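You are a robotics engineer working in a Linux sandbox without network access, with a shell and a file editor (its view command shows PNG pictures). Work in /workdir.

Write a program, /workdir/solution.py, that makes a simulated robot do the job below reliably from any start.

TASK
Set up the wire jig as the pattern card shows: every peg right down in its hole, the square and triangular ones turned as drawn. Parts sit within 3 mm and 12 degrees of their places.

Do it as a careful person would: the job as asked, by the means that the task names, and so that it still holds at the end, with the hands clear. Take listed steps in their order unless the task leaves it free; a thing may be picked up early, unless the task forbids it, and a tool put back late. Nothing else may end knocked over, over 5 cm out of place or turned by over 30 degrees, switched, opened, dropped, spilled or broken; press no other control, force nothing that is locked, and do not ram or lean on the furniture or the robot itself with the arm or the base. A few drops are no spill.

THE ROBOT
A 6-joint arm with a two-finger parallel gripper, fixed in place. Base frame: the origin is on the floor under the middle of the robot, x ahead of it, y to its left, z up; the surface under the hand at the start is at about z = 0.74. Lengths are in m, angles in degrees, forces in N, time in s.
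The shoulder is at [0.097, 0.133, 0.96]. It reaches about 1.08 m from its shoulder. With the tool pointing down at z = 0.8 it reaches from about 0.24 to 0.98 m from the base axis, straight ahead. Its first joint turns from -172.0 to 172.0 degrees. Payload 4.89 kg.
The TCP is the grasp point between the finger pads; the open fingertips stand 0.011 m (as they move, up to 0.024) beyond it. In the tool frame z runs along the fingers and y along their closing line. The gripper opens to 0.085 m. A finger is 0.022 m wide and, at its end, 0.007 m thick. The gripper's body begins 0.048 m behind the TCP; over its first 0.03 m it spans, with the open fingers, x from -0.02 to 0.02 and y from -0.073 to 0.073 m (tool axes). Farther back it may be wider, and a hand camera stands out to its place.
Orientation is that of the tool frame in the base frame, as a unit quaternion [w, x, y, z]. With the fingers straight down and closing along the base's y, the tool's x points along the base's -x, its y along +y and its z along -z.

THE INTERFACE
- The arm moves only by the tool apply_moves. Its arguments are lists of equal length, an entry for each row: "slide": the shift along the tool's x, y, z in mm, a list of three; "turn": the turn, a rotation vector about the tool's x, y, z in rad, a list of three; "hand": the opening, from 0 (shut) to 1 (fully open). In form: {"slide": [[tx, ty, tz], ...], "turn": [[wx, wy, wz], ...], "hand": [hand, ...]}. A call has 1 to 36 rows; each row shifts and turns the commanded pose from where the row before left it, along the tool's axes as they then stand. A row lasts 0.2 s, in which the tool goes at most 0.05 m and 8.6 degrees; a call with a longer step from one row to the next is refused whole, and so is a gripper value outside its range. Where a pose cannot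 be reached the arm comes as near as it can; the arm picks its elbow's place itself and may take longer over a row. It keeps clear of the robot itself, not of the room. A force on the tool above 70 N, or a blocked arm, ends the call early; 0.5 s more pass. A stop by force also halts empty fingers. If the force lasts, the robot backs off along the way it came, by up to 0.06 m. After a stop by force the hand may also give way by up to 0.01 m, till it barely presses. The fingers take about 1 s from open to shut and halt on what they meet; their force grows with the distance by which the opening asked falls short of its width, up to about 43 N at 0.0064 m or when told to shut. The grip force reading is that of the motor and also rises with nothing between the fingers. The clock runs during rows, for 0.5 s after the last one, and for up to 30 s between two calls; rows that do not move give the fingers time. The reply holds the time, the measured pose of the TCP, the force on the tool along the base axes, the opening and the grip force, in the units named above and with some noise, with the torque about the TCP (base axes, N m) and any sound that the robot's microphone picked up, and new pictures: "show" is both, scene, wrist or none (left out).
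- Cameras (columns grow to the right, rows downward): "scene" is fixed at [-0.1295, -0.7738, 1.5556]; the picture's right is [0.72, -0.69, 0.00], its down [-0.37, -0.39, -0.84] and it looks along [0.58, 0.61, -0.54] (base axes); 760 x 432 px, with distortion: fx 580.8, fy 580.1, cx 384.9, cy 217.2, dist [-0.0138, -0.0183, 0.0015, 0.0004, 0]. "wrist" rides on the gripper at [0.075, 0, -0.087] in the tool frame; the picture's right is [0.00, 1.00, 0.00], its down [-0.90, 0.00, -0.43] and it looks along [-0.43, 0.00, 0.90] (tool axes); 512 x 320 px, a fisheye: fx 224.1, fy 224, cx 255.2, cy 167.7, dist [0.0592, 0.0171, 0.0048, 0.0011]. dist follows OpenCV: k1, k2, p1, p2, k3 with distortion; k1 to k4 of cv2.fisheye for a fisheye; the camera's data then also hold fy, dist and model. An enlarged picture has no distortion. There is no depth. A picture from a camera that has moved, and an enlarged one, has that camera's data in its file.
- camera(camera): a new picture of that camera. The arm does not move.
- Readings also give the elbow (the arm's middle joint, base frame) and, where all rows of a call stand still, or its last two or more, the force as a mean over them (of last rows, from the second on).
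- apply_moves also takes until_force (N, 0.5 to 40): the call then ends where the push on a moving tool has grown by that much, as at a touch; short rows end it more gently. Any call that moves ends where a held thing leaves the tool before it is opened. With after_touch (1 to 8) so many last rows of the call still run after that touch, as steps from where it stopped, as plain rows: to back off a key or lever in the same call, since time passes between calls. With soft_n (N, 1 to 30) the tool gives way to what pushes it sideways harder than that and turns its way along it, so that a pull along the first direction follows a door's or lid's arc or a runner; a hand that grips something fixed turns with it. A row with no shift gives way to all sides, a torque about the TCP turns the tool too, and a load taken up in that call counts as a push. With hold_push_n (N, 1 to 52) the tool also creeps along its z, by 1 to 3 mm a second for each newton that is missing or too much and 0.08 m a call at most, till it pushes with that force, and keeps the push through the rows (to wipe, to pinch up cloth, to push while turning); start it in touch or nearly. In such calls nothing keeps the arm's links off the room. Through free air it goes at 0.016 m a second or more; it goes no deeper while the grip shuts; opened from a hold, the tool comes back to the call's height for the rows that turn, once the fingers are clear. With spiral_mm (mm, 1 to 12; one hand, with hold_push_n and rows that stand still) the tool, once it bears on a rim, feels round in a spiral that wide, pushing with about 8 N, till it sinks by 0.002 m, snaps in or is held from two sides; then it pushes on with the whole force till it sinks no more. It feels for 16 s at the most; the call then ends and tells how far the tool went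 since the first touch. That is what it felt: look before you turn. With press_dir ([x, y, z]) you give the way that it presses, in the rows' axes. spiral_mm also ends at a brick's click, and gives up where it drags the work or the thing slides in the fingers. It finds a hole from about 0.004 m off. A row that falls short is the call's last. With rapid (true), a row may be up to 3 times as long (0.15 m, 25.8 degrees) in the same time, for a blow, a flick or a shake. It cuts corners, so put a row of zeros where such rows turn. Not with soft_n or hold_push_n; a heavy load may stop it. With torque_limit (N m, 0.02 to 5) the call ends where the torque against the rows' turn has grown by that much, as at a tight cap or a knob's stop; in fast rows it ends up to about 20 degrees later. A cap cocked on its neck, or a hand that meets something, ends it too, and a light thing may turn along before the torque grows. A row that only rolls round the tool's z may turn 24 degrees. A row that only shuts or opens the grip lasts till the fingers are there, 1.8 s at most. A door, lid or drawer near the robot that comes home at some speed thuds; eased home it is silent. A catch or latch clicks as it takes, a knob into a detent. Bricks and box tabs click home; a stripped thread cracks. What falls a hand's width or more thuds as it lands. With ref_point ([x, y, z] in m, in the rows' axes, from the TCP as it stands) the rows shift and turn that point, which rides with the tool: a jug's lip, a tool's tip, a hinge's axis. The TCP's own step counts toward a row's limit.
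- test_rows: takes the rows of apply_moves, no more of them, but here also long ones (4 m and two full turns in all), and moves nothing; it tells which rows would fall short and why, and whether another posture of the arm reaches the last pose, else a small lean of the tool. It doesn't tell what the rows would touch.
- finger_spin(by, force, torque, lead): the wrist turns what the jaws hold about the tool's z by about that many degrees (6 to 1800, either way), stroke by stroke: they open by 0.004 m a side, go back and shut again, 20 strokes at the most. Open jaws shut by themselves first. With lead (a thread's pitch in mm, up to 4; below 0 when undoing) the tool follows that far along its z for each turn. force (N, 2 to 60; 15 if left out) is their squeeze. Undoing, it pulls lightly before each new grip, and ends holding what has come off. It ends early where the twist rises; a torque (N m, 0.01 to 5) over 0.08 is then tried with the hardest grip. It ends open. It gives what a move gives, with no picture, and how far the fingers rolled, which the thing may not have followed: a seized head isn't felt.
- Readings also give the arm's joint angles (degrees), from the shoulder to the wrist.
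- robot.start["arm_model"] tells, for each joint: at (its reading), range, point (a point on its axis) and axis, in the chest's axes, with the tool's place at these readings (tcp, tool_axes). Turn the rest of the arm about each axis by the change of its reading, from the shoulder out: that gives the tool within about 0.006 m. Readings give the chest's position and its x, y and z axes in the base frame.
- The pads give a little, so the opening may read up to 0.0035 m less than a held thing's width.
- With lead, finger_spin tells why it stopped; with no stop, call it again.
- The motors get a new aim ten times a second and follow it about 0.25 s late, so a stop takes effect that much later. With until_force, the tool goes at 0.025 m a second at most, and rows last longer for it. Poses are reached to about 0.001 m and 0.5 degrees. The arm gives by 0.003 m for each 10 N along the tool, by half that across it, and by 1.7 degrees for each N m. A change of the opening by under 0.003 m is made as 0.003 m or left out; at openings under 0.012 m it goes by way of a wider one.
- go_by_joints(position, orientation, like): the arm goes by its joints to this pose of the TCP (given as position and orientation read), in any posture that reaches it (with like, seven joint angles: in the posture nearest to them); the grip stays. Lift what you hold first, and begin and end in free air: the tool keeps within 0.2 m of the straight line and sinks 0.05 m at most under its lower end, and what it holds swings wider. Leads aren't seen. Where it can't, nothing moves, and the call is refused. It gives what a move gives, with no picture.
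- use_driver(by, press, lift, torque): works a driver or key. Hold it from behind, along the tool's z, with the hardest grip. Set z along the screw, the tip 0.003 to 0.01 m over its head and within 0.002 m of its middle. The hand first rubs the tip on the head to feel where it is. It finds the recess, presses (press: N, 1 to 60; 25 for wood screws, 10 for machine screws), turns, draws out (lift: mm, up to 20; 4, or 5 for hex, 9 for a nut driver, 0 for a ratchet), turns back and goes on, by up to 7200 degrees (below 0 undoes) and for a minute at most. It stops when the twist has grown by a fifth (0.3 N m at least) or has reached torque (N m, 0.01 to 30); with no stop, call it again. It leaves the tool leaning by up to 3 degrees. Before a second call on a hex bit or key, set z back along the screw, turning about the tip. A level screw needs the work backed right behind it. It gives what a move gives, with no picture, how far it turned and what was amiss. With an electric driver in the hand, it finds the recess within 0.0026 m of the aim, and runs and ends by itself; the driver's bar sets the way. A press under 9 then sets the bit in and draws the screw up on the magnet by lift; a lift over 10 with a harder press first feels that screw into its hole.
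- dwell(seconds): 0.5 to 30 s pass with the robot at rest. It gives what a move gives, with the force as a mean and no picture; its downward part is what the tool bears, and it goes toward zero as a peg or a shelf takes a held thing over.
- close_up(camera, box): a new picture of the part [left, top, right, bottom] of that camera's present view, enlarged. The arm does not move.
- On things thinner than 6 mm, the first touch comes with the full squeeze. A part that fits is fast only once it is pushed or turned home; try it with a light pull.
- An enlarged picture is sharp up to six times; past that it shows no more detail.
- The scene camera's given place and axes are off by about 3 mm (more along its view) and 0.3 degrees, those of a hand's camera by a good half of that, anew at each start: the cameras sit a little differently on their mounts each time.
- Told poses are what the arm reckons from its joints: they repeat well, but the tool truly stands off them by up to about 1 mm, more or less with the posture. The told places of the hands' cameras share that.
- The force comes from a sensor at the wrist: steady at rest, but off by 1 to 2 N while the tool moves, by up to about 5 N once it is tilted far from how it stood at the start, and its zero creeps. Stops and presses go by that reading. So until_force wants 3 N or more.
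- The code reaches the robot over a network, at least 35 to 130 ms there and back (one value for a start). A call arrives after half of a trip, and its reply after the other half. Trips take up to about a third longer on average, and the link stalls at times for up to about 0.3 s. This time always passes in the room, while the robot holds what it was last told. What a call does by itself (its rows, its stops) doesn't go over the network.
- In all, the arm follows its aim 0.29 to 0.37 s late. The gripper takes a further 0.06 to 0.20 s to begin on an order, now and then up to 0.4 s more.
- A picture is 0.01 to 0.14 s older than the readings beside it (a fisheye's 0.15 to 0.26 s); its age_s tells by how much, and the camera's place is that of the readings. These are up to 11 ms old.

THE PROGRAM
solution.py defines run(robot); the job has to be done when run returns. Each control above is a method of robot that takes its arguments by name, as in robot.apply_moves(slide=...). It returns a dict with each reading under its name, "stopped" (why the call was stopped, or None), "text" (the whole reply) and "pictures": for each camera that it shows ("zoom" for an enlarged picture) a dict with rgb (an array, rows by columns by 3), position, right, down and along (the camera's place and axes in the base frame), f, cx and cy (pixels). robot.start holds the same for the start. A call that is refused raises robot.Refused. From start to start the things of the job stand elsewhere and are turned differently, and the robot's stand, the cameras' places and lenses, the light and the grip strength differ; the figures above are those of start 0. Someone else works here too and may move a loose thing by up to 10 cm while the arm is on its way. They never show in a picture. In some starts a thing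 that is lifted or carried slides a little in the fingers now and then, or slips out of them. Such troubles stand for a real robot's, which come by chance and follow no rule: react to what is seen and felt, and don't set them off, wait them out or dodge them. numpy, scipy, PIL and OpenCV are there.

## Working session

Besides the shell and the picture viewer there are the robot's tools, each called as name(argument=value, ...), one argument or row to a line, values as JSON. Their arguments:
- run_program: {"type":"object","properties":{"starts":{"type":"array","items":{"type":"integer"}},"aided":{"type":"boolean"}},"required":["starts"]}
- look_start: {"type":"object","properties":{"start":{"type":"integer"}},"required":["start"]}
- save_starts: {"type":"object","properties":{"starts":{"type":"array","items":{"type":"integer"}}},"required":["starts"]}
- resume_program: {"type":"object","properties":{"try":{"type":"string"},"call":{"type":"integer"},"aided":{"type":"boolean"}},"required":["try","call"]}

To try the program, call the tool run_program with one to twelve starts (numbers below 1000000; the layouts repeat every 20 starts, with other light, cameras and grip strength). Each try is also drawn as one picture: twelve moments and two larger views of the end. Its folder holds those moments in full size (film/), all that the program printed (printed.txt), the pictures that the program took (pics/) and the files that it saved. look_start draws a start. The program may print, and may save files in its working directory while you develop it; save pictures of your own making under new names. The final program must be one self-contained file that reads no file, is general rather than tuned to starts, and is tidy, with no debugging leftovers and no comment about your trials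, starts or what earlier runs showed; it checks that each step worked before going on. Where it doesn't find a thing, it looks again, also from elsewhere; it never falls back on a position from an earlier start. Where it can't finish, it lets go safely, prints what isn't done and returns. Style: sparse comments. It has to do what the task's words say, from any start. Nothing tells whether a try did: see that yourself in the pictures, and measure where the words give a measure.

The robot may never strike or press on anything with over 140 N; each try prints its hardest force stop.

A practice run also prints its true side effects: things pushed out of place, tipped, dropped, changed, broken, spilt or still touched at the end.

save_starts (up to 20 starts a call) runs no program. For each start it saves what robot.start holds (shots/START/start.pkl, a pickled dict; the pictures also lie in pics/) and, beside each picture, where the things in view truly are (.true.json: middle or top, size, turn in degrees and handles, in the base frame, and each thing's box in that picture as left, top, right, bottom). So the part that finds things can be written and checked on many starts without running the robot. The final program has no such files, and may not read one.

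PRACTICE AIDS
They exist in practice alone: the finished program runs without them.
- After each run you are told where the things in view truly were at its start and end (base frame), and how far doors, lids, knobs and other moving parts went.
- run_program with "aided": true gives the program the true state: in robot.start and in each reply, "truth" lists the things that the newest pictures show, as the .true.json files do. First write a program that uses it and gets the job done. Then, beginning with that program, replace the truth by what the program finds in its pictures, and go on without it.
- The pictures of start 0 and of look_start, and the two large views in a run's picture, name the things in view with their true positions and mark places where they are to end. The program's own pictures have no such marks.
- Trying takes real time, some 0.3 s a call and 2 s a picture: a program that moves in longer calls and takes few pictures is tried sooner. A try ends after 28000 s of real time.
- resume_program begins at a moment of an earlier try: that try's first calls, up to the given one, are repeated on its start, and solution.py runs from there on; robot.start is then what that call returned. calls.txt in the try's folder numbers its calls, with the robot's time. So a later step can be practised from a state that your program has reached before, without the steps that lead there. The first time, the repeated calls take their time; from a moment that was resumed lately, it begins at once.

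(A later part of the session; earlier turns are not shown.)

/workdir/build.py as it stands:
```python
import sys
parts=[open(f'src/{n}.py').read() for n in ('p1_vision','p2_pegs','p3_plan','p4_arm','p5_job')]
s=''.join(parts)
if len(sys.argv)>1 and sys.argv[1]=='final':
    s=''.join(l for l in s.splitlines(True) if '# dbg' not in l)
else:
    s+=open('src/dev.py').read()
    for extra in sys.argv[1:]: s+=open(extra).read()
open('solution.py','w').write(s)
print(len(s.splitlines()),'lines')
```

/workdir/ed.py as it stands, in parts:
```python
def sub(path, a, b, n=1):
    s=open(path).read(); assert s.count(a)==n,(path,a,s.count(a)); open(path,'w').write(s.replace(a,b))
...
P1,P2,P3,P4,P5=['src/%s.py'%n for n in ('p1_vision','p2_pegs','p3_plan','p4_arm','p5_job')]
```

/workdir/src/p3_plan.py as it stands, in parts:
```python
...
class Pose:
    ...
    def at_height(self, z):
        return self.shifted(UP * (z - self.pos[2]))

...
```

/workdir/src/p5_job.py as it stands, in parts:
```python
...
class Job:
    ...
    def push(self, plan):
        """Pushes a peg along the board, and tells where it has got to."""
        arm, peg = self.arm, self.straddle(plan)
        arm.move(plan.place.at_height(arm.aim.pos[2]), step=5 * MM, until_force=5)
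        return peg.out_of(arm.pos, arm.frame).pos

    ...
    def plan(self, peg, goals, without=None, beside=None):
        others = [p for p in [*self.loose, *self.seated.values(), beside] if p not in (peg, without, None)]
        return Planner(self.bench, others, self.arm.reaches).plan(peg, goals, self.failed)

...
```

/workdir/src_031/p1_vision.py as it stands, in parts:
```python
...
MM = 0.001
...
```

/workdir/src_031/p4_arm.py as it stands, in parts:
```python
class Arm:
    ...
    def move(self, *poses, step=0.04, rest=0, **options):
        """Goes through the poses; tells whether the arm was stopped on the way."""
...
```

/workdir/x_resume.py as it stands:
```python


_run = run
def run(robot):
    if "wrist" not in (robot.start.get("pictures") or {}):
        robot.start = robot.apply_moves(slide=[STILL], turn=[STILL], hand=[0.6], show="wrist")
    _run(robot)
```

```bash
cd /workdir; cat src/p4_arm.py src/p3_plan.py; cat src/dev.py
```

```text
class Arm:
    """Moves the tool to poses in the base frame, and aims the wrist camera."""

    def __init__(self, robot):
        self.robot, self.mount, self.holding = robot, np.zeros(6), None
        self.read(robot.start)
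        self.adopt()
        self.opening = min(self.gap, FULL_GAP)
        self.lens = {key: value for key, value in robot.start["pictures"]["wrist"].items() if key != "rgb"}
        self.picture_size = np.array(robot.start["pictures"]["wrist"]["rgb"].shape[1::-1])
        self.eye = (np.array(self.lens["position"]) - self.pos) @ self.frame
        self.eye_axes = self.frame.T @ np.array([self.lens[key] for key in ("right", "down", "along")]).T

    def read(self, reply):
        self.pos, self.gap = np.array(reply["position"]), reply["finger_gap"]
        self.frame = Rotation.from_quat(np.roll(reply["orientation"], -1)).as_matrix()
        return reply.get("stopped")

    def adopt(self):
        """Takes the measured pose as the commanded one."""
        heading = self.frame[:, 1] @ rot_z(90)
        tilt = np.degrees(np.arctan2(self.frame[:, 2] @ heading, -self.frame[2, 2]))
        self.aim, self.aim_frame = Pose(self.pos, bearing(heading), tilt), self.frame

    def rows(self, poses, step, degrees):
        slides, turns = [], []
        start, pos, frame = self.aim, self.aim.pos, self.aim_frame
        for goal in poses:
            shift, yaw, tilt = goal.pos - start.pos, goal.yaw - start.yaw, goal.tilt - start.tilt
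            count = int(max(np.linalg.norm(shift) / step, np.hypot(yaw, tilt) / degrees)) + 1
            for share in np.arange(1, count + 1) / count:
                pose = Pose(start.pos + shift * share, start.yaw + yaw * share, start.tilt + tilt * share)
                turn = Rotation.from_matrix(frame.T @ pose.frame).as_rotvec()
                turn *= min(1, np.radians(degrees + 1) / (np.linalg.norm(turn) + 1e-12))
                slides.append(((pose.pos - pos) @ frame / MM).tolist())
                turns.append(turn.tolist())
                pos, frame = pose.pos, frame @ rot(turn)
            start = goal
        return slides, turns, frame

    def reaches(self, pose):
        slides, turns, _ = self.rows([pose.upright(), pose], 0.2, 20)
        reply = self.robot.test_rows(slide=slides, turn=turns, hand=[self.opening / FULL_GAP] * len(slides))
        return "fall short" not in reply["text"]

    def apply(self, slides, turns, **options):
        hand = [float(self.opening / FULL_GAP)] * len(slides)
        reply = self.robot.apply_moves(slide=slides, turn=turns, hand=hand, **options)
        stopped = self.read(reply)
        log("   apply", len(slides), options, (self.pos * 1000).round(1), self.gap, reply["ft_force"], stopped and stopped[:60])  # dbg
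        if self.holding and self.gap < max(self.holding - 5 * MM, MM):
            self.adopt()
            self.shut()
            raise Setback("the peg has slipped in the fingers" if self.holding else "the peg has left the fingers")
        return stopped

    def move(self, *poses, step=0.04, rest=0, **options):
        """Goes through the poses; tells whether the arm was stopped on the way."""
        slides, turns, frame = self.rows(poses, step, 7.5)
        slides, turns = slides + [STILL] * rest, turns + [STILL] * rest
        for first in range(0, len(slides), 36):
            if self.apply(slides[first:first + 36], turns[first:first + 36], **options):
                self.adopt()
                return True
        self.aim, self.aim_frame = poses[-1], frame
        if (np.linalg.norm(self.pos - self.aim.pos) > 3 * MM
                or Rotation.from_matrix(self.frame.T @ frame).magnitude() > np.radians(1.5)):
            self.adopt()
        return False

    def go(self, *poses, **options):
        for path in (poses, poses[-1:]):
            if self.move(*path, **options):
                raise Setback("the hand met something on its way")
            if np.linalg.norm(self.pos - poses[-1].pos) < 4 * MM:
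                return
        raise Setback("the arm did not get where it was sent")

    def centre_over(self, point):
        for _ in range(3):
            error = (point - self.pos) * (1, 1, 0)
            if np.linalg.norm(error) < 0.3 * MM:
                break
            self.go(self.aim.shifted(error))

    def lower(self, z, step=5 * MM):
        """Goes straight down to that height, or to a touch."""
        self.move(self.aim.at_height(z), step=step, until_force=5)

    def feel_for_hole(self):
        self.apply([STILL] * 2, [STILL] * 2, hold_push_n=10, spiral_mm=4, press_dir=(-self.frame[2]).tolist())
        self.adopt()

    def is_pinned(self):
        """Tells by a light push sideways whether the held peg's pin is in a hole, and lowers it again."""
        lifted = self.aim.shifted(UP * 2.5 * MM)
        self.go(lifted, rest=1)
        pinned = self.move(lifted.shifted(self.frame[:, 1] * 4.5 * MM), step=0.4 * MM, rest=1, until_force=4)
        if not pinned:
            self.go(lifted)
        self.lower(lifted.pos[2] - PIN, 2 * MM)
        return pinned

    def set_fingers(self, opening):
        self.opening, self.holding = min(opening, FULL_GAP), None
        self.apply([STILL], [STILL])

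    def shut(self):
        self.set_fingers(0)
        self.holding = self.gap if self.gap > 2 * MM else None

    def zoom(self, point, radius):
        """An enlarged picture of what lies within radius of point."""
        sight = ((point - self.pos) @ self.frame - self.eye) @ self.eye_axes
        angle = np.arctan2(np.hypot(*sight[:2]), sight[2])
        bent = angle * np.polyval(list(self.lens["dist"][::-1]) + [1], angle ** 2)
        middle = (self.lens["cx"], self.lens["cy"]) + self.lens["f"] * bent * sight[:2] / (np.hypot(*sight[:2]) + 1e-9)
        half = np.clip(self.lens["f"] * np.arctan(radius / np.linalg.norm(sight)), 44, self.picture_size.min() / 2)
        middle = np.clip(middle, half, self.picture_size - half)
        reply = self.robot.close_up(camera="wrist", box=[int(v) for v in np.r_[middle - half, middle + half]])
        return numbered(View(reply["pictures"]["zoom"], self.mount))  # dbg
        return View(reply["pictures"]["zoom"], self.mount)


class Sighting:
    """A peg seen from one side only: it may stand or lie anywhere within its bound."""

    def __init__(self, kind, pos):
        self.kind, self.pos = kind, pos

    def points(self):
        return self.pos + Kind.ring(np.arange(12) * np.pi / 6) * (self.kind.bound + 2 * MM) + UP * 17 * MM


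class Pose:
    """A tool pose; a positive tilt lowers the camera's side."""

    def __init__(self, pos, yaw=0.0, tilt=0.0):
        self.pos, self.yaw, self.tilt = np.asarray(pos, float), yaw, tilt
        self.frame = rot_z(yaw) @ rot_y(-tilt) @ DOWN

    def shifted(self, step):
        return Pose(self.pos + step, self.yaw, self.tilt)

    def at_height(self, z):
        return self.shifted(UP * (z - self.pos[2]))

    def upright(self):
        return Pose(self.pos, self.yaw)

    def is_like(self, other):
        turn = np.hypot(self.yaw - other.yaw, self.tilt - other.tilt)
        return np.linalg.norm(self.pos - other.pos) < 0.015 and turn < 20


class Block:
    """An obstacle: all that is under the plan outline of some points, up to the highest of them."""

    def __init__(self, points):
        self.outline, self.top = convex(points[:, :2]), points[:, 2].max()
        self.normals, self.offsets = sides(self.outline)

    def plan_distance(self, points):
        return (points[..., :2] @ self.normals.T - self.offsets).max(-1)

    def distance(self, points):
        return np.maximum(self.plan_distance(points), points[..., 2] - self.top)


@lru_cache(None)
def hand_points(gap_mm):
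    def box(x, y, z, step):
        axes = [np.linspace(low, high, int((high - low) / step) + 2) for low, high in (x, y, z)]
        return np.stack(np.meshgrid(*axes), -1).reshape(-1, 3)

    half = gap_mm / 2
    side = np.vstack([box((-11, 11), (half, half + 7.5), (-13, FINGERTIP / MM), 4),
                      box((-7, 7), (half, half + 14), (-15, 18), 5),
                      box((-14, 14), (half, half + 33), (-35, -15), 7),
                      box((-20, 20), (0, 70), (-80, -35), 9),
                      box((-38, 38), (0, 38), (-240, -85), 25),
                      box((68, 100), (0, 13), (-114, -84), 10),
                      box((-56, -30), (0, 15), (-122, -82), 10)])
    return np.vstack([side, side * (1, -1, 1)]) * MM


class Bench:
    """The plate, the board with its holders, and the card's plane."""

    def __init__(self, centre, yaw):
        self.board_z = centre[2] - PLATE_T
        self.table_z = self.board_z - BOARD_T
        self.board, self.blocks, self.card = None, [], None
        self.place_plate(centre, yaw)

    def place_plate(self, centre, yaw):
        self.centre, self.yaw, self.frame = centre, yaw, rot_z(yaw)
        self.blocks[:1] = [self.slab(*[(-half, half) for half in PLATE_HALF], centre[2])]

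    def point(self, x, y, z):
        return self.centre + self.frame @ (x, y, z - self.centre[2])

    def slab(self, xs, ys, top):
        return Block(np.array([self.point(x, y, top) for x in xs for y in ys]))

    def hole(self, slots):
        return self.centre + grid_points(slots, PITCH) @ self.frame.T

    def floor(self, point):
        return max([self.table_z] + [b.top for b in self.blocks if b.plan_distance(point) < 0])

    def card_distance(self, points):
        return (points - self.card[0]) @ self.card[1]

    def hole_shift(self, view):
        """How far the holes in a view lie from where they are expected."""
        dots, holes = dark_dots(view, self.centre, np.eye(3), HOLE_D, 0.3), self.hole(SLOTS)
        gaps, nearest = cKDTree(holes).query(view.cast(dots, self.centre))
        if len(dots) >= 3 and gaps.min() > 5 * MM:
            raise Setback("the plate's holes are not where they were")
        dots, holes = dots[gaps < 5 * MM], holes[nearest[gaps < 5 * MM]]

        def misfit(shift):
            errors = (view.project(holes + shift * MM) - dots) / view.scale(holes)[:, None]
            return np.r_[errors.ravel() / MM, shift / 12]

        shift = least_squares(misfit, np.zeros(3), loss="soft_l1", f_scale=0.15).x
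        log("  holes", len(dots), shift.round(2))  # dbg
        return shift * MM

    def settled(self, peg, view):
        """Puts a peg that lies flat at the height of what it lies on, and just outside an edge that it touches."""
        floor = self.floor(peg.pos)
        drop = peg.head[:, 2].min() - floor
        if abs(peg.lean - 90) > 3 or abs(drop) > 3 * MM:
            return peg
        peg = Peg(peg.kind, view.cast(view.project(peg.pos), peg.pos - UP * drop), peg.frame)
        for block in self.blocks:
            overlap = -block.plan_distance(peg.head).min()
            if block.top > floor and 0 < overlap < 2.5 * MM:
                outward = block.normals[np.argmax(block.normals @ peg.pos[:2] - block.offsets)]
                peg = Peg(peg.kind, peg.pos + np.r_[outward, 0] * overlap, peg.frame)
        return peg

    def chart(self, views):
        """Finds the board's edges by its darkness and the holders by their wood."""
        xs, ys = np.arange(-240, 241) * MM, np.arange(-480, 481) * MM
        flat = np.stack(np.meshgrid(xs, ys, 0.0, indexing="ij"), -1)[:, :, 0] @ self.frame.T

        def from_above(view, image, z):
            pixels = view.project(flat + self.point(0, 0, z))
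            values = cv2.remap(image.astype(np.float32), pixels.astype(np.float32), None, cv2.INTER_LINEAR)
            return np.where(view.shows(pixels), values, np.nan)

        def edges(light, places):
            steps = (light[:, 6:] - light[:, :-6]) * np.sign(places[3:-3])[:, None]
            rise = np.array([np.percentile(s[s == s], 30) if (s == s).any() else 0 for s in np.moveaxis(steps, 1, 0)])
            return [places[3 + np.argmax(rise * (side * places[3:-3] > 0.13))] + side * 3 * MM for side in (-1, 1)]

        light = np.array([from_above(v, np.log(10 + v.hsv[..., 2]), self.board_z) for v in views])
        span_x = edges(light[:, :, np.abs(ys) < 0.3], xs)
        span_y = edges(light[:, (xs > span_x[0]) & (xs < span_x[1])].swapaxes(1, 2), ys)
        self.board = self.slab(span_x, span_y, self.board_z)
        self.blocks[1:] = [self.board]
        top = self.board_z + HOLDER_T
        wood = np.fmin.reduce([from_above(v, (np.abs(v.hsv[..., 0] - 35) < 22) & (v.hsv[..., 1] > 0.22), top)
                               for v in views]) > 0.5
        wood &= self.board.plan_distance(flat + self.centre) < -12 * MM
        for outline in outlines(cv2.morphologyEx(wood.astype(np.uint8), cv2.MORPH_OPEN, np.ones((9, 9))), 3000):
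            middle, (width, length), turn = cv2.minAreaRect(outline.astype(np.float32))
            corners = cv2.boxPoints((middle, (width + 2, length + 2), turn)) * MM + (ys[0], xs[0])
            self.blocks.append(Block(np.array([self.point(x, y, top) for y, x in corners])))

    def resting_places(self, pegs):
        """Spots on the board, the roomiest first."""
        spots = np.array([self.point(x, y, self.board_z)
                          for x in np.arange(-0.2, 0.2, 0.01) for y in np.arange(-0.45, 0.45, 0.02)])
        others = [b for b in self.blocks if b is not self.board] + [Block(p.points()) for p in pegs]
        room = np.min([b.plan_distance(spots) for b in others]
                      + [-self.board.plan_distance(spots), self.card_distance(spots) - 0.1], 0)
        order = np.argsort(0.05 * np.linalg.norm(spots - self.centre, axis=1) - np.minimum(room, 0.038))
        return spots[order[room[order] > 0.025]]


Grip = namedtuple("Grip", "pose width held floor height seatable skewed merit")
Plan = namedtuple("Plan", "grip place slot turn gap pushed", defaults=[False])

# How much wider than the peg the fingers open, and how far the hand stays from other things.
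Margin = namedtuple("Margin", "opening room")
ROOMY = [Margin(12 * MM, 4 * MM), Margin(12 * MM, 2.5 * MM), Margin(7.5 * MM, 2.5 * MM)]
TIGHT = [Margin(7.5 * MM, 1.3 * MM), Margin(4 * MM, 1.3 * MM)]
ONWARD = Margin(9 * MM, 3 * MM)


def closing_lines(peg):
    """Bearings along which level jaws take a peg squarely."""
    if peg.lean > 10:
        return bearing(peg.axis) + np.array([90, 270] + [0, 180] * int(peg.lean > 80))
    if peg.kind.sides:
        return bearing(peg.frame[:, 0]) + np.arange(0, 360, peg.kind.grip_period)
    return np.arange(0, 360, 15)


def squeezed(peg, skewed=False):
    """A peg, given in the tool frame, as the closing pads leave it; and its width between them."""
    if abs(peg.axis[1]) < 0.5 and not skewed:
        axis = unit(peg.axis * (1, 0, 1))
        frame = rot(np.cross(peg.axis, axis)) @ peg.frame
        if peg.kind.sides:
            off = wrap(bearing(ACROSS @ frame), peg.kind.grip_period)
            frame = frame @ rot_z(off if abs(off) < 20 else 0)
        peg = Peg(peg.kind, peg.pos, frame)
    extent = peg.points() @ ACROSS
    return Peg(peg.kind, peg.pos - ACROSS * (extent.max() + extent.min()) / 2, peg.frame), np.ptp(extent)


def rolled(held, gap):
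    """The ways a peg may be held at that gap: a triangle taken by two edges can roll onto a face."""
    if held.kind.sides != 3 or squeezed(held)[1] < gap + MM:
        return [held]
    return [squeezed(Peg(held.kind, held.pos, held.frame @ rot_z(turn)))[0] for turn in (-30, 30)]


def grips(peg, floor, skewed_lines=None, count=24):
    """Ways to hold a peg, the best first. A peg that is not upright is best taken half way to its axis."""
    found, skewed = [], skewed_lines is not None
    corners = np.array([(side * PAD_HALF, 0, FINGERTIP) for side in (-1, 1)])
    for yaw in wrap((skewed_lines if skewed else closing_lines(peg)) - 90):
        pin = -peg.axis @ rot_z(yaw)
        lean = np.degrees(np.arctan2(pin[0], -pin[2]))
        tilts, end_on = [0.0], abs(pin[1]) > 0.7
        if peg.lean > 10 and not end_on and not skewed:
            tilts += [t * min(1, abs(lean) / 90) for t in TILTS if t * lean > 0 or abs(lean) > 170]
        for tilt in tilts if abs(yaw) <= MAX_YAW else []:
            frame = Pose(peg.pos, yaw, tilt).frame
            centred, width = squeezed(peg.within(peg.pos, frame), skewed)
            left, right = centred.support(ACROSS), centred.support(-ACROSS)
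            contact, reach = (left + right) / 2, (10.5 if skewed else 8) * MM - abs(left[0] - right[0]) / 2
            across = np.linspace(-reach, reach, 7) - contact[0] if end_on else np.arange(-15, 16) * MM
            offsets = np.stack(np.meshgrid(across, 0.0, np.arange(12, 32, 0.5) * MM), -1).reshape(-1, 3)
            line = offsets[:, None] + contact + np.linspace(-9, 9, 19)[:, None] * MM * centred.axis
            inside = np.minimum(PAD_HALF - np.abs(line[..., 0]), FINGERTIP - line[..., 2]) / MM
            cover = np.clip(inside, 0, 1).sum(1)
            tips = corners - offsets[:, None]
            height = peg.pos[2] + (tips @ frame[2]).min(1) - floor
            depth = (tips @ -centred.axis).max(1)
            seatable = depth < HEAD / 2 - 0.8 * MM
            merit = (np.minimum(cover, 14) + np.minimum(inside.max(1), 5) - 0.15 * np.abs(offsets[:, 0]) / MM
                     + 0.02 * np.minimum(height / MM, 10) - 0.004 * abs(yaw))
            cells, cell = {}, np.round(offsets / (MM if end_on else 4 * MM, 1, 3 * MM))
            for i in np.argsort(-merit):
                if cover[i] > 5 and height[i] > MM:
                    cells.setdefault((*cell[i], seatable[i]), i)
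            for i in list(cells.values())[:count]:
                held = centred.out_of(offsets[i], np.eye(3))
                pose = Pose(peg.pos - frame @ held.pos, yaw, tilt)
                found.append(Grip(pose, width, held, floor, height[i], seatable[i], skewed, merit[i]))
    return sorted(found, key=lambda grip: -grip.merit)


def corner_grips(peg, floor, normal):
    """Ways to fish a peg out of the groove at the card's foot with a corner of each fingertip, the deepest first."""
    found, yaw = [], bearing(-normal)
    for tilt, back in product((40, 34, 28), np.arange(10) * MM):
        frame = Pose(peg.pos, yaw, tilt).frame
        centred, width = squeezed(peg.within(peg.pos, frame), skewed=True)
        held = centred.out_of((PAD_HALF, 0, FINGERTIP) - back * normal @ frame, np.eye(3))
        pose = Pose(peg.pos - frame @ held.pos, yaw, tilt)
        found.append(Grip(pose, width, held, floor, 0.5 * MM, seatable=False, skewed=True, merit=0))
    return found


def pin_angle(held):
    return np.degrees(np.arctan2(held.axis[0], -held.axis[2]))


def can_tilt(tilt):
    return TILTS[0] - 5 < tilt < TILTS[1] + 5


def seat_pose(held, hole, turn, yaw):
    """The tool pose nearest to that yaw that has the held peg right down in the hole."""
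    tilt = -pin_angle(held)
    tilt = tilt if abs(tilt) > 2.5 else 0.0
    if held.kind.sides and turn is not None:
        yaw += wrap(turn - bearing(Pose(hole, yaw, tilt).frame @ held.frame[:, 0]), held.kind.period)
    return Pose(hole - UP * PIN - Pose(hole, yaw, tilt).frame @ held.tip, yaw, tilt)


class Planner:
    """Chooses how to take a peg and where to put it, with room for the hand at both ends."""

    def __init__(self, bench, others, reaches):
        self.bench, self.others, self.reaches = bench, others, reaches
        self.blocks = bench.blocks + [Block(peg.points()) for peg in others]

    def room(self, pose, gap, floor, held=None):
        """How far the hand stays from things; its wrist must not lean out over the ends of the board."""
        points = hand_points(round(gap / MM))
        points = pose.pos + (points if held is None else np.vstack([points, held.head])) @ pose.frame.T
        wrist = pose.pos - 0.242 * pose.frame[:, 2]
        outward = np.abs((np.array([wrist, pose.pos]) - self.bench.centre) @ self.bench.frame[:, 1])
        room = min(self.bench.card_distance(points).min() - 2 * MM, self.bench.card_distance(wrist) - 0.13,
                   max(outward[1], 0.42) - outward[0] + 0.01)
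        points = points[points[:, 2] < max(b.top for b in self.blocks) + 6 * MM]
        for block in self.blocks:
            if len(points) and block.top > floor + 2 * MM and block.plan_distance(pose.pos) < 0.13:
                room = min(room, block.distance(points).min())
        return room

    def free_grips(self, candidates, margin):
        """The grips that leave room for the fingers as they close, also on a skewed peg that swings round."""
        for grip in candidates:
            gaps = np.linspace(grip.width + margin.opening, 12 * MM if grip.skewed else grip.width, 2 + grip.skewed)
            if all(self.room(grip.pose, gap, grip.floor) > margin.room for gap in gaps):
                yield grip

    @staticmethod
    def seats(grip):
        return grip.seatable and not grip.skewed and abs(grip.held.axis[1]) < 0.3 and can_tilt(-pin_angle(grip.held))

    def seatings(self, grip, goals, margin):
        gap = grip.width + margin.opening
        for slot, turn in goals:
            poses = {}
            for yaw in np.arange(-MAX_YAW, MAX_YAW + 1, 15.0):
                pose = seat_pose(grip.held, self.bench.hole(slot), turn, yaw)
                if abs(pose.yaw) <= MAX_YAW:
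                    poses[round(pose.yaw)] = pose
            best_yaw = 0 if abs(pose.tilt) < 15 else 90
            for pose in sorted(poses.values(),
                               key=lambda p: abs(abs(p.yaw) - best_yaw) + 0.1 * abs(p.yaw - grip.pose.yaw)):
                if self.room(pose, gap, self.bench.centre[2], grip.held) > margin.room:
                    yield Plan(grip, pose, slot, turn, gap)

    def layings(self, grip, margin):
        """Ways to lay the held peg where the hand can take it aslant.

        The pads slip off a lying triangle unless they reach under its base, so it is laid on top of a round peg."""
        end_on, triangle = abs(grip.held.axis[1]) > 0.5, grip.held.kind.sides == 3
        tilts = [0.0] if end_on or grip.skewed else [wrap(lean - pin_angle(grip.held)) for lean in (90, -90)]
        yaws = [0, 45, -45, 90] if end_on else sorted((90, -90), key=lambda yaw: abs(yaw - grip.pose.yaw))
        spots, halfway = self.bench.resting_places(self.others)[:60:4], grip.skewed or triangle
        if triangle and end_on and not grip.skewed:
            stands = [p for p in self.others if isinstance(p, Peg) and p.lean < 3 and not p.kind.sides]
            spots, halfway = [p.pos + UP * HEAD / 2 for p in sorted(stands, key=lambda p: -p.kind.bound)], False
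        for spot, yaw, tilt in product(spots, yaws, filter(can_tilt, tilts)):
            frame = Pose(spot, yaw, tilt).frame
            lowest = (np.vstack([grip.held.points(), hand_points(round(grip.width / MM))]) @ frame[2]).min()
            pose = Pose(spot - frame @ (grip.held.pos - grip.held.axis * 1.5 * MM) * (1, 1, 0) - UP * lowest, yaw, tilt)
            laid = grip.held.out_of(pose.pos, pose.frame)
            laid = laid.out_of(UP * (spot[2] - laid.head[:, 2].min()), np.eye(3))
            if self.room(pose, grip.width + margin.opening, spot[2], grip.held) > margin.room and (
                    halfway or any(self.free_grips(filter(self.seats, grips(laid, self.bench.floor(spot))), ONWARD))):
                yield Plan(grip, pose, None, None, grip.width + margin.opening)

    def pushes(self, peg, floor):
        """Ways to push a peg between the open fingers along the edge beside it, to where it can be taken."""
        walls, height = [block for block in self.blocks if block.top > floor + 2 * MM], 1.5 * MM
        for steps, turn in product(range(3, 18, 2), self.bench.yaw + np.arange(0, 360, 90)):
            frame = rot_z(turn)
            way = np.outer(np.arange(steps + 1) * 0.01, frame[:, 0])
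            moved = peg.out_of(way[-1], np.eye(3))
            if (any(wall.plan_distance(peg.points() + way[:, None]).min() < -MM for wall in walls)
                    or self.bench.floor(moved.pos) != floor or not any(self.free_grips(grips(moved, floor), ROOMY[0]))):
                continue
            extent = (peg.points() - peg.pos) @ frame[:, 0]
            middle, gap = (extent.max() + extent.min()) / 2, np.ptp(extent) + 8 * MM
            for side in (0, -5 * MM, 5 * MM):
                pose = Pose(peg.pos + frame @ (middle, side, 0), wrap(turn - 90, 180))
                pose = pose.at_height(floor + height + FINGERTIP)
                if all(self.room(pose.shifted(step), gap, floor) > 2 * MM for step in way):
                    grip = Grip(pose, gap, peg.within(pose.pos, pose.frame), floor, height, False, True, 0)
                    yield Plan(grip, pose.shifted(way[-1]), None, None, gap, pushed=True)

    def options(self, peg, goals):
        """Plans by preference: to its hole, to a spare hole, to a resting place; at last, out of a corner anyhow."""
        floor, upright = self.bench.floor(peg.pos), peg.lean <= 10
        spares = [] if upright else [(slot, None) for slot in ALL_SLOTS]
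        candidates = grips(peg, floor)
        if not any(self.free_grips(candidates, TIGHT[-1])):
            rim = max(floor, self.bench.board_z)
            candidates = grips(peg, rim, count=None) + grips(peg, floor, self.bench.yaw + np.arange(0, 360, 15))
            if self.bench.card_distance(peg.pos) < 0.03:
                candidates += corner_grips(peg, rim, self.bench.card[1])
        for margins in (ROOMY, TIGHT):
            for margin in margins:
                seatable = list(islice(self.free_grips(filter(self.seats, candidates), margin), 10))
                for slots, grip in product((goals, spares), seatable):
                    yield from islice(self.seatings(grip, slots, margin), 3)
            for margin in [] if upright else margins:
                for grip in islice(self.free_grips(candidates, margin), 10):
                    yield from islice(self.layings(grip, margin), 3)
        if floor <= self.bench.board_z and not upright:
            yield from islice(self.pushes(peg, floor), 3)

    def plan(self, peg, goals, failed=()):
        """The best plan within reach, if possible with a grip unlike those that failed."""
        for plan in self.options(peg, goals):
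            untried = not any(map(plan.grip.pose.is_like, failed))
            if untried and self.reaches(plan.grip.pose) and self.reaches(plan.place):
                return plan
        return self.plan(peg, goals) if failed else None


import pickle
COUNT = [0]


def log(*a):
    with open("log.txt", "a") as f:
        f.write("[%d] " % (COUNT[0] - 1) + " ".join(str(x) for x in a) + "\n")


def numbered(view):
    view.n = COUNT[0]
    COUNT[0] += 1
    return view


def keep(name, view, peg, *more):
    with open("keep.pkl", "ab") as f:
        pickle.dump((name, view.n, peg.kind.name, peg.pos, peg.frame) + more, f)
```

```bash
cd /workdir; cat ed.py; python3 - <<'E'
from ed import *
sub(P5,"arm.move(plan.place.at_height(arm.aim.pos[2]), step=5 * MM, until_force=5)","arm.move(plan.place.at_height(arm.aim.pos[2]), step=3 * MM, until_force=9)")
E
python3 build.py x_resume.py
```

```text
def sub(path, a, b, n=1):
    s=open(path).read(); assert s.count(a)==n,(path,a,s.count(a)); open(path,'w').write(s.replace(a,b))
def cut(path, a, b, new):
    s=open(path).read(); i=s.index(a); j=s.index(b,i) if b else len(s); open(path,'w').write(s[:i]+new+s[j:])
P1,P2,P3,P4,P5=['src/%s.py'%n for n in ('p1_vision','p2_pegs','p3_plan','p4_arm','p5_job')]
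1405 lines
```

resume_program(
  try="032_start75",
  call=671,
)

```text
start 75: the program ran to its end; ended at 1231 s after 173 calls; force stops 0; side effects: none; picture: runs/035_start75/film.png
truly, at the start (base frame, m): large round peg middle [0.725, -0.31, 0.769], turned -90.0 degrees; medium round peg middle [0.725, 0.08, 0.769], turned -90.0 degrees; medium round peg middle [0.849, -0.231, 0.767], turned 158.0 degrees; medium round peg middle [0.67, 0.18, 0.769], turned -90.0 degrees; square peg middle [0.673, 0.03, 0.76], turned 11.0 degrees; square peg middle [0.725, -0.36, 0.769], turned -45.0 degrees; triangular peg middle [0.722, 0.129, 0.769], turned -60.0 degrees; small round peg middle [0.67, -0.26, 0.769], turned -90.0 degrees; small round peg middle [0.78, 0.08, 0.769], turned -90.0 degrees; small round peg middle [0.67, -0.31, 0.769], turned -90.0 degrees; small round peg middle [0.67, 0.13, 0.769], turned -90.0 degrees; small round peg middle [0.78, -0.31, 0.769], turned -90.0 degrees; small round peg middle [0.725, 0.18, 0.769], turned -90.0 degrees
truly, at the end (base frame, m): large round peg middle [0.725, -0.089, 0.773], turned -59.0 degrees; medium round peg middle [0.707, -0.036, 0.773], turned -59.0 degrees; medium round peg middle [0.779, -0.089, 0.773], turned 158.0 degrees; medium round peg middle [0.707, -0.144, 0.773], turned -101.0 degrees; square peg middle [0.761, -0.126, 0.773], turned -179.0 degrees; square peg middle [0.761, -0.053, 0.773], turned -90.0 degrees; triangular peg middle [0.667, -0.089, 0.773], turned -90.0 degrees; small round peg middle [0.743, -0.161, 0.773], turned -90.0 degrees; small round peg middle [0.671, -0.053, 0.773], turned 1.0 degrees; small round peg middle [0.671, -0.126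, 0.773], turned 170.0 degrees; small round peg middle [0.779, -0.017, 0.773], turned -90.0 degrees; small round peg middle [0.779, -0.161, 0.773], turned -90.0 degrees; small round peg middle [0.743, -0.017, 0.773], turned -90.0 degrees; steel peg plate middle [0.725, -0.09, 0.76], turned -90.0 degrees; grey project board middle [0.725, -0.09, 0.752], turned -90.0 degrees; pattern card middle [1.0, -0.112, 0.873], turned -90.0 degrees
All 13 pegs are in their holes.
```

```bash
cd /workdir; grep -v "^\[[0-9-]*\]    apply" runs/035_start75/log.txt | cut -c1-220 | tail -60; grep -n -A14 PUSH runs/035_start75/log.txt | cut -c1-200
```

```text
[35]   holes 6 [-0.3  -0.16  0.15]
[35]   seated? I7 [-0.   0.3  0.2] lean 0.4 turn -1.8 agree 0.64
[35]   pin contrast 0.05 facing 0.85
[37] peg triangular [705.7  21.9 758.2] lean 90.0 pin 97 face 1.6 agree 0.86
[37]   plan grip yaw -90 tilt 0 place yaw -90 tilt 0 None gap 31.5 PUSH
[37]   floor felt at -0.9
[39]   leaning 20 against 20 lean 90
[39] peg triangular [672.9  21.6 758.3] lean 90.0 pin 90 face -52.7 agree 0.77
[39]   plan grip yaw -90 tilt 0 place yaw -90 tilt 0 None gap 29.5 PUSH
[39]   floor felt at -0.6
[41] peg triangular [652.4  21.3 758.5] lean 90.0 pin 89 face -3.3 agree 0.81
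[41]   plan grip yaw -90 tilt 0 place yaw -90 tilt 0 None gap 29.7 PUSH
[41]   floor felt at -0.8
[44]   pin contrast 1.94 facing 0.60
[44] peg triangular [633.2  21.1 758.6] lean 90.1 pin 91 face 169.4 agree 0.86
[44]   plan grip yaw 1 tilt 0 place yaw 0 tilt 0 None gap 41.5 
[44]   floor felt at -2.1
[44]   grip gap 29.3 of 29.5 [-5.4 -4.7 20.1]
[47]   pin contrast 1.66 facing 0.65
[47] peg triangular [672.5 -54.  794. ] lean 90.0 pin 90 face 173.9 agree 0.88
[47]   plan grip yaw 90 tilt 40 place yaw 61 tilt -50 E1 gap 33.5 
[47]   grip gap 22.4 of 21.5 [-5.7 -0.  17.1]
[48]   in hand [-1.64  0.09 -0.48] pin 50.2 [291]
[49]   in hand [-1.77 -0.23 -0.62] pin 50.2 [326]
[49]   holes 5 [-0.33  0.37 -0.2 ]
[49]   down [ 0.09  0.09 -0.8 ]
[49]   in [-0.31  0.29 -0.9 ]
[50]   holes 7 [-0.24  0.1   0.19]
[50]   seated? E1 [-0.   0.3 -0.3] lean 0.3 turn -0.4 agree 0.99
[50]   pin contrast 0.03 facing 0.94
[51] plate holes 56 48
[51] follow [-0.2   0.06  0.  ] -0.03
[53]   holes 47 [ 0.03  0.14 -0.03]
[53]   holes 48 [-0.38  0.06  0.26]
[53]   seated? E4 [-0.2  0.1 -0.2] lean 0.3 turn -5.1 agree 0.90
[53]   pin contrast 0.02 facing 0.96
[53]   seated? B3 [0.3 0.2 0.2] lean 0.2 turn -0.7 agree 0.97
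[53]   pin contrast 0.03 facing 1.00
[53]   seated? H3 [ 0.  -0.2  0.2] lean 0.3 turn 0.5 agree 0.93
[53]   pin contrast 0.03 facing 0.88
[53]   seated? E7 [0.4 0.2 0.4] lean 0.2 turn 4.2 agree 0.92
[53]   pin contrast 0.04 facing 0.91
[53]   seated? C6 [0.3 0.2 0.2] lean 0.1 turn 0.9 agree 1.00
[53]   pin contrast 0.05 facing 0.96
[53]   seated? G6 [-0.2 -0.2  0.3] lean 0.1 turn 0.8 agree 0.97
[53]   pin contrast 0.03 facing 0.88
[53]   seated? C1 [0.4 0.3 0.2] lean 0.2 turn -1.8 agree 0.82
[53]   pin contrast 0.03 facing 0.98
[53]   seated? G1 [ 0.2 -0.1  0.3] lean 0.1 turn -2.3 agree 0.77
[53]   pin contrast 0.04 facing 0.90
[53]   seated? A5 [-0.1  0.3  0.3] lean 0.4 turn 0.7 agree 0.92
[53]   pin contrast 0.04 facing 0.99
[53]   seated? I5 [-0.1  0.3  0.5] lean 0.3 turn -9.7 agree 0.87
[53]   pin contrast 0.04 facing 0.84
[53]   seated? A7 [0.3 0.3 0.2] lean 0.4 turn -2.6 agree 0.94
[53]   pin contrast 0.03 facing 0.95
[53]   seated? I7 [-0.1  0.2  0.5] lean 0.4 turn -5.8 agree 0.76
[53]   pin contrast 0.04 facing 0.82
[53]   seated? E1 [ 0.2  0.1 -0. ] lean 0.2 turn -0.5 agree 0.83
[53]   pin contrast 0.03 facing 0.95
125:[37]   plan grip yaw -90 tilt 0 place yaw -90 tilt 0 None gap 31.5 PUSH
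126-[37]    apply 12 {} [706.6  27.4 847.5] 0.032 [0.6, -0.4, -2.9] None
127-[37]    apply 1 {} [705.2  27.3 847.6] 0.032 [1.3, -0.2, -2.7] None
128-[37]    apply 1 {} [706.   26.6 847.4] 0.032 [0.4, -0.2, -2.7] None
129-[37]    apply 1 {} [706.   26.7 847.4] 0.032 [0.4, -0.2, -2.6] None
130-[37]    apply 14 {'until_force': 5} [705.9  26.6 781.4] 0.032 [0.6, -0.1, -2.4] None
131-[37]    apply 6 {'until_force': 5} [705.6  26.8 775.4] 0.032 [0.4, -0.3, -1.7] stopped in row 6: the force on the tool changed by as much a
132-[37]   floor felt at -0.9
133-[37]    apply 1 {} [705.8  26.7 776.6] 0.032 [0.3, -0.5, -2.6] None
134-[37]    apply 24 {'until_force': 9} [666.1  27.1 777.4] 0.032 [1.0, 0.3, -2.4] stopped in row 16: the force on the tool changed by as much 
135-[37]    apply 5 {} [665.9  27.1 847. ] 0.032 [0.6, -0.5, -3.0] None
136-[37]    apply 14 {} [683.5 -58.2 847. ] 0.032 [0.9, 0.2, -2.2] None
137-[38]    apply 4 {} [683.9  22.  846.6] 0.032 [0.6, -0.7, -2.1] None
138-[39]   leaning 20 against 20 lean 90
139-[39] peg triangular [672.9  21.6 758.3] lean 90.0 pin 90 face -52.7 agree 0.77
140:[39]   plan grip yaw -90 tilt 0 place yaw -90 tilt 0 None gap 29.5 PUSH
141-[39]    apply 12 {} [672.9  26.1 847.1] 0.0289 [0.8, 0.0, -2.1] None
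142-[39]    apply 1 {} [672.4  26.8 847. ] 0.0289 [1.1, 0.0, -2.1] None
143-[39]    apply 1 {} [673.7  26.8 847.2] 0.0289 [1.1, 0.1, -1.8] None
144-[39]    apply 1 {} [672.1  26.6 847.1] 0.0289 [1.4, -0.2, -2.5] None
145-[39]    apply 14 {'until_force': 5} [672.8  26.6 781.4] 0.0289 [1.2, -0.8, -1.9] None
146-[39]    apply 6 {'until_force': 5} [672.3  26.5 775.7] 0.0289 [1.3, 0.3, -2.0] stopped in row 6: the force on the tool changed by as much a
147-[39]   floor felt at -0.6
148-[39]    apply 1 {} [672.4  26.8 776.6] 0.0289 [0.8, 0.1, -2.3] None
149-[39]    apply 17 {'until_force': 9} [646.5  26.3 777.7] 0.0289 [1.1, -0.7, -3.1] stopped in row 12: the force on the tool changed by as much 
150-[39]    apply 5 {} [646.6  26.8 847.7] 0.0289 [1.1, -0.1, -3.1] None
151-[39]    apply 15 {} [665.6 -58.1 847.4] 0.0289 [0.5, -0.1, -2.4] None
152-[40]    apply 4 {} [665.4  21.5 847.7] 0.0289 [0.9, 0.1, -2.5] None
153-[41] peg triangular [652.4  21.3 758.5] lean 90.0 pin 89 face -3.3 agree 0.81
154:[41]   plan grip yaw -90 tilt 0 place yaw -90 tilt 0 None gap 29.7 PUSH
155-[41]    apply 12 {} [653.2  26.9 847.4] 0.0289 [0.8, 0.1, -2.1] None
156-[41]    apply 1 {} [652.7  26.4 847.4] 0.0289 [1.5, -0.4, -2.6] None
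157-[41]    apply 14 {'until_force': 5} [652.1  26.1 781.5] 0.0289 [0.1, 0.1, -1.9] None
158-[41]    apply 6 {'until_force': 5} [652.5  26.1 775.5] 0.0289 [0.0, 0.7, 2.3] None
159-[41]   floor felt at -0.8
160-[41]    apply 1 {} [651.9  25.2 776.8] 0.0289 [0.4, 0.4, -2.0] None
161-[41]    apply 10 {'until_force': 9} [626.   26.3 779.7] 0.0289 [0.7, -0.9, -2.1] stopped in row 10: the force on the tool changed by as much 
162-[41]    apply 5 {} [626.2  26.3 848.5] 0.0289 [1.1, 0.0, -2.3] None
163-[41]    apply 14 {} [645.1 -58.1 848.8] 0.0289 [0.8, 0.0, -2.4] None
164-[42]    apply 4 {} [645.2  22.4 848.6] 0.0289 [1.0, 0.1, -2.5] None
165-[43]    apply 15 {} [633.   27.9 848. ] 0.0289 [0.2, 0.6, -3.5] None
166-[44]   pin contrast 1.94 facing 0.60
167-[44] peg triangular [633.2  21.1 758.6] lean 90.1 pin 91 face 169.4 agree 0.86
168-[44]   plan grip yaw 1 tilt 0 place yaw 0 tilt 0 None gap 41.5 
```

```bash
cd /workdir; rm -rf src_035; cp -r src src_035; cat x_drop.py; cat chk.py; python3 build.py x_drop.py
```

```text
RNG, LEFT = [None], [5]
_insert = Job.insert
def insert(self, plan, gripped):
    arm = self.arm
    if RNG[0] is None:
        RNG[0] = np.random.default_rng(int(arm.mount[0] * 1e9) % 10 ** 6)
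    g = RNG[0]
    if LEFT[0] and g.random() < (0.6 if gripped.kind.sides == 3 else 0.28):
        LEFT[0] -= 1
        share = g.uniform(0, 1)
        goal = plan.place.at_height(CRUISE)
        a = arm.aim
        mid = Pose(a.pos + (goal.pos - a.pos) * share, a.yaw + (goal.yaw - a.yaw) * share, a.tilt + (goal.tilt - a.tilt) * share)
        slides, turns, frame = arm.rows([mid], 0.03, 7.5)
        n = len(slides); slides += [slides[-1]] * 2; turns += [STILL] * 2
        arm.robot.apply_moves(slide=slides, turn=turns, hand=[0.0] * max(0, n - 2) + [0.5] * (n + 2 - max(0, n - 2)))
        arm.read(arm.robot.apply_moves(slide=[STILL], turn=[STILL], hand=[0.0]))
        arm.adopt(); arm.holding = None
        log("TEST DROP", gripped.kind.name, (arm.pos * 1000).round())
        raise Setback("practice drop")
    _insert(self, plan, gripped)
Job.insert = insert
import sys,glob,re,collections
for d in sorted(glob.glob('runs/%s_*'%sys.argv[1])):
    s=open(d+'/log.txt').read()
    print(d[5:],'descents',s.count('  down ['),'spirals',s.count('  spiral ['),'nudges',s.count("'until_force': 4"),'missed',len([l for l in s.splitlines() if "'until_force': 4" in l and 'stopped' not in l]),'no hole',s.count('no hole'),re.findall(r'follow (.*)',s)[-1:],re.findall(r'SETBACK (.*)',s))
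1422 lines
```

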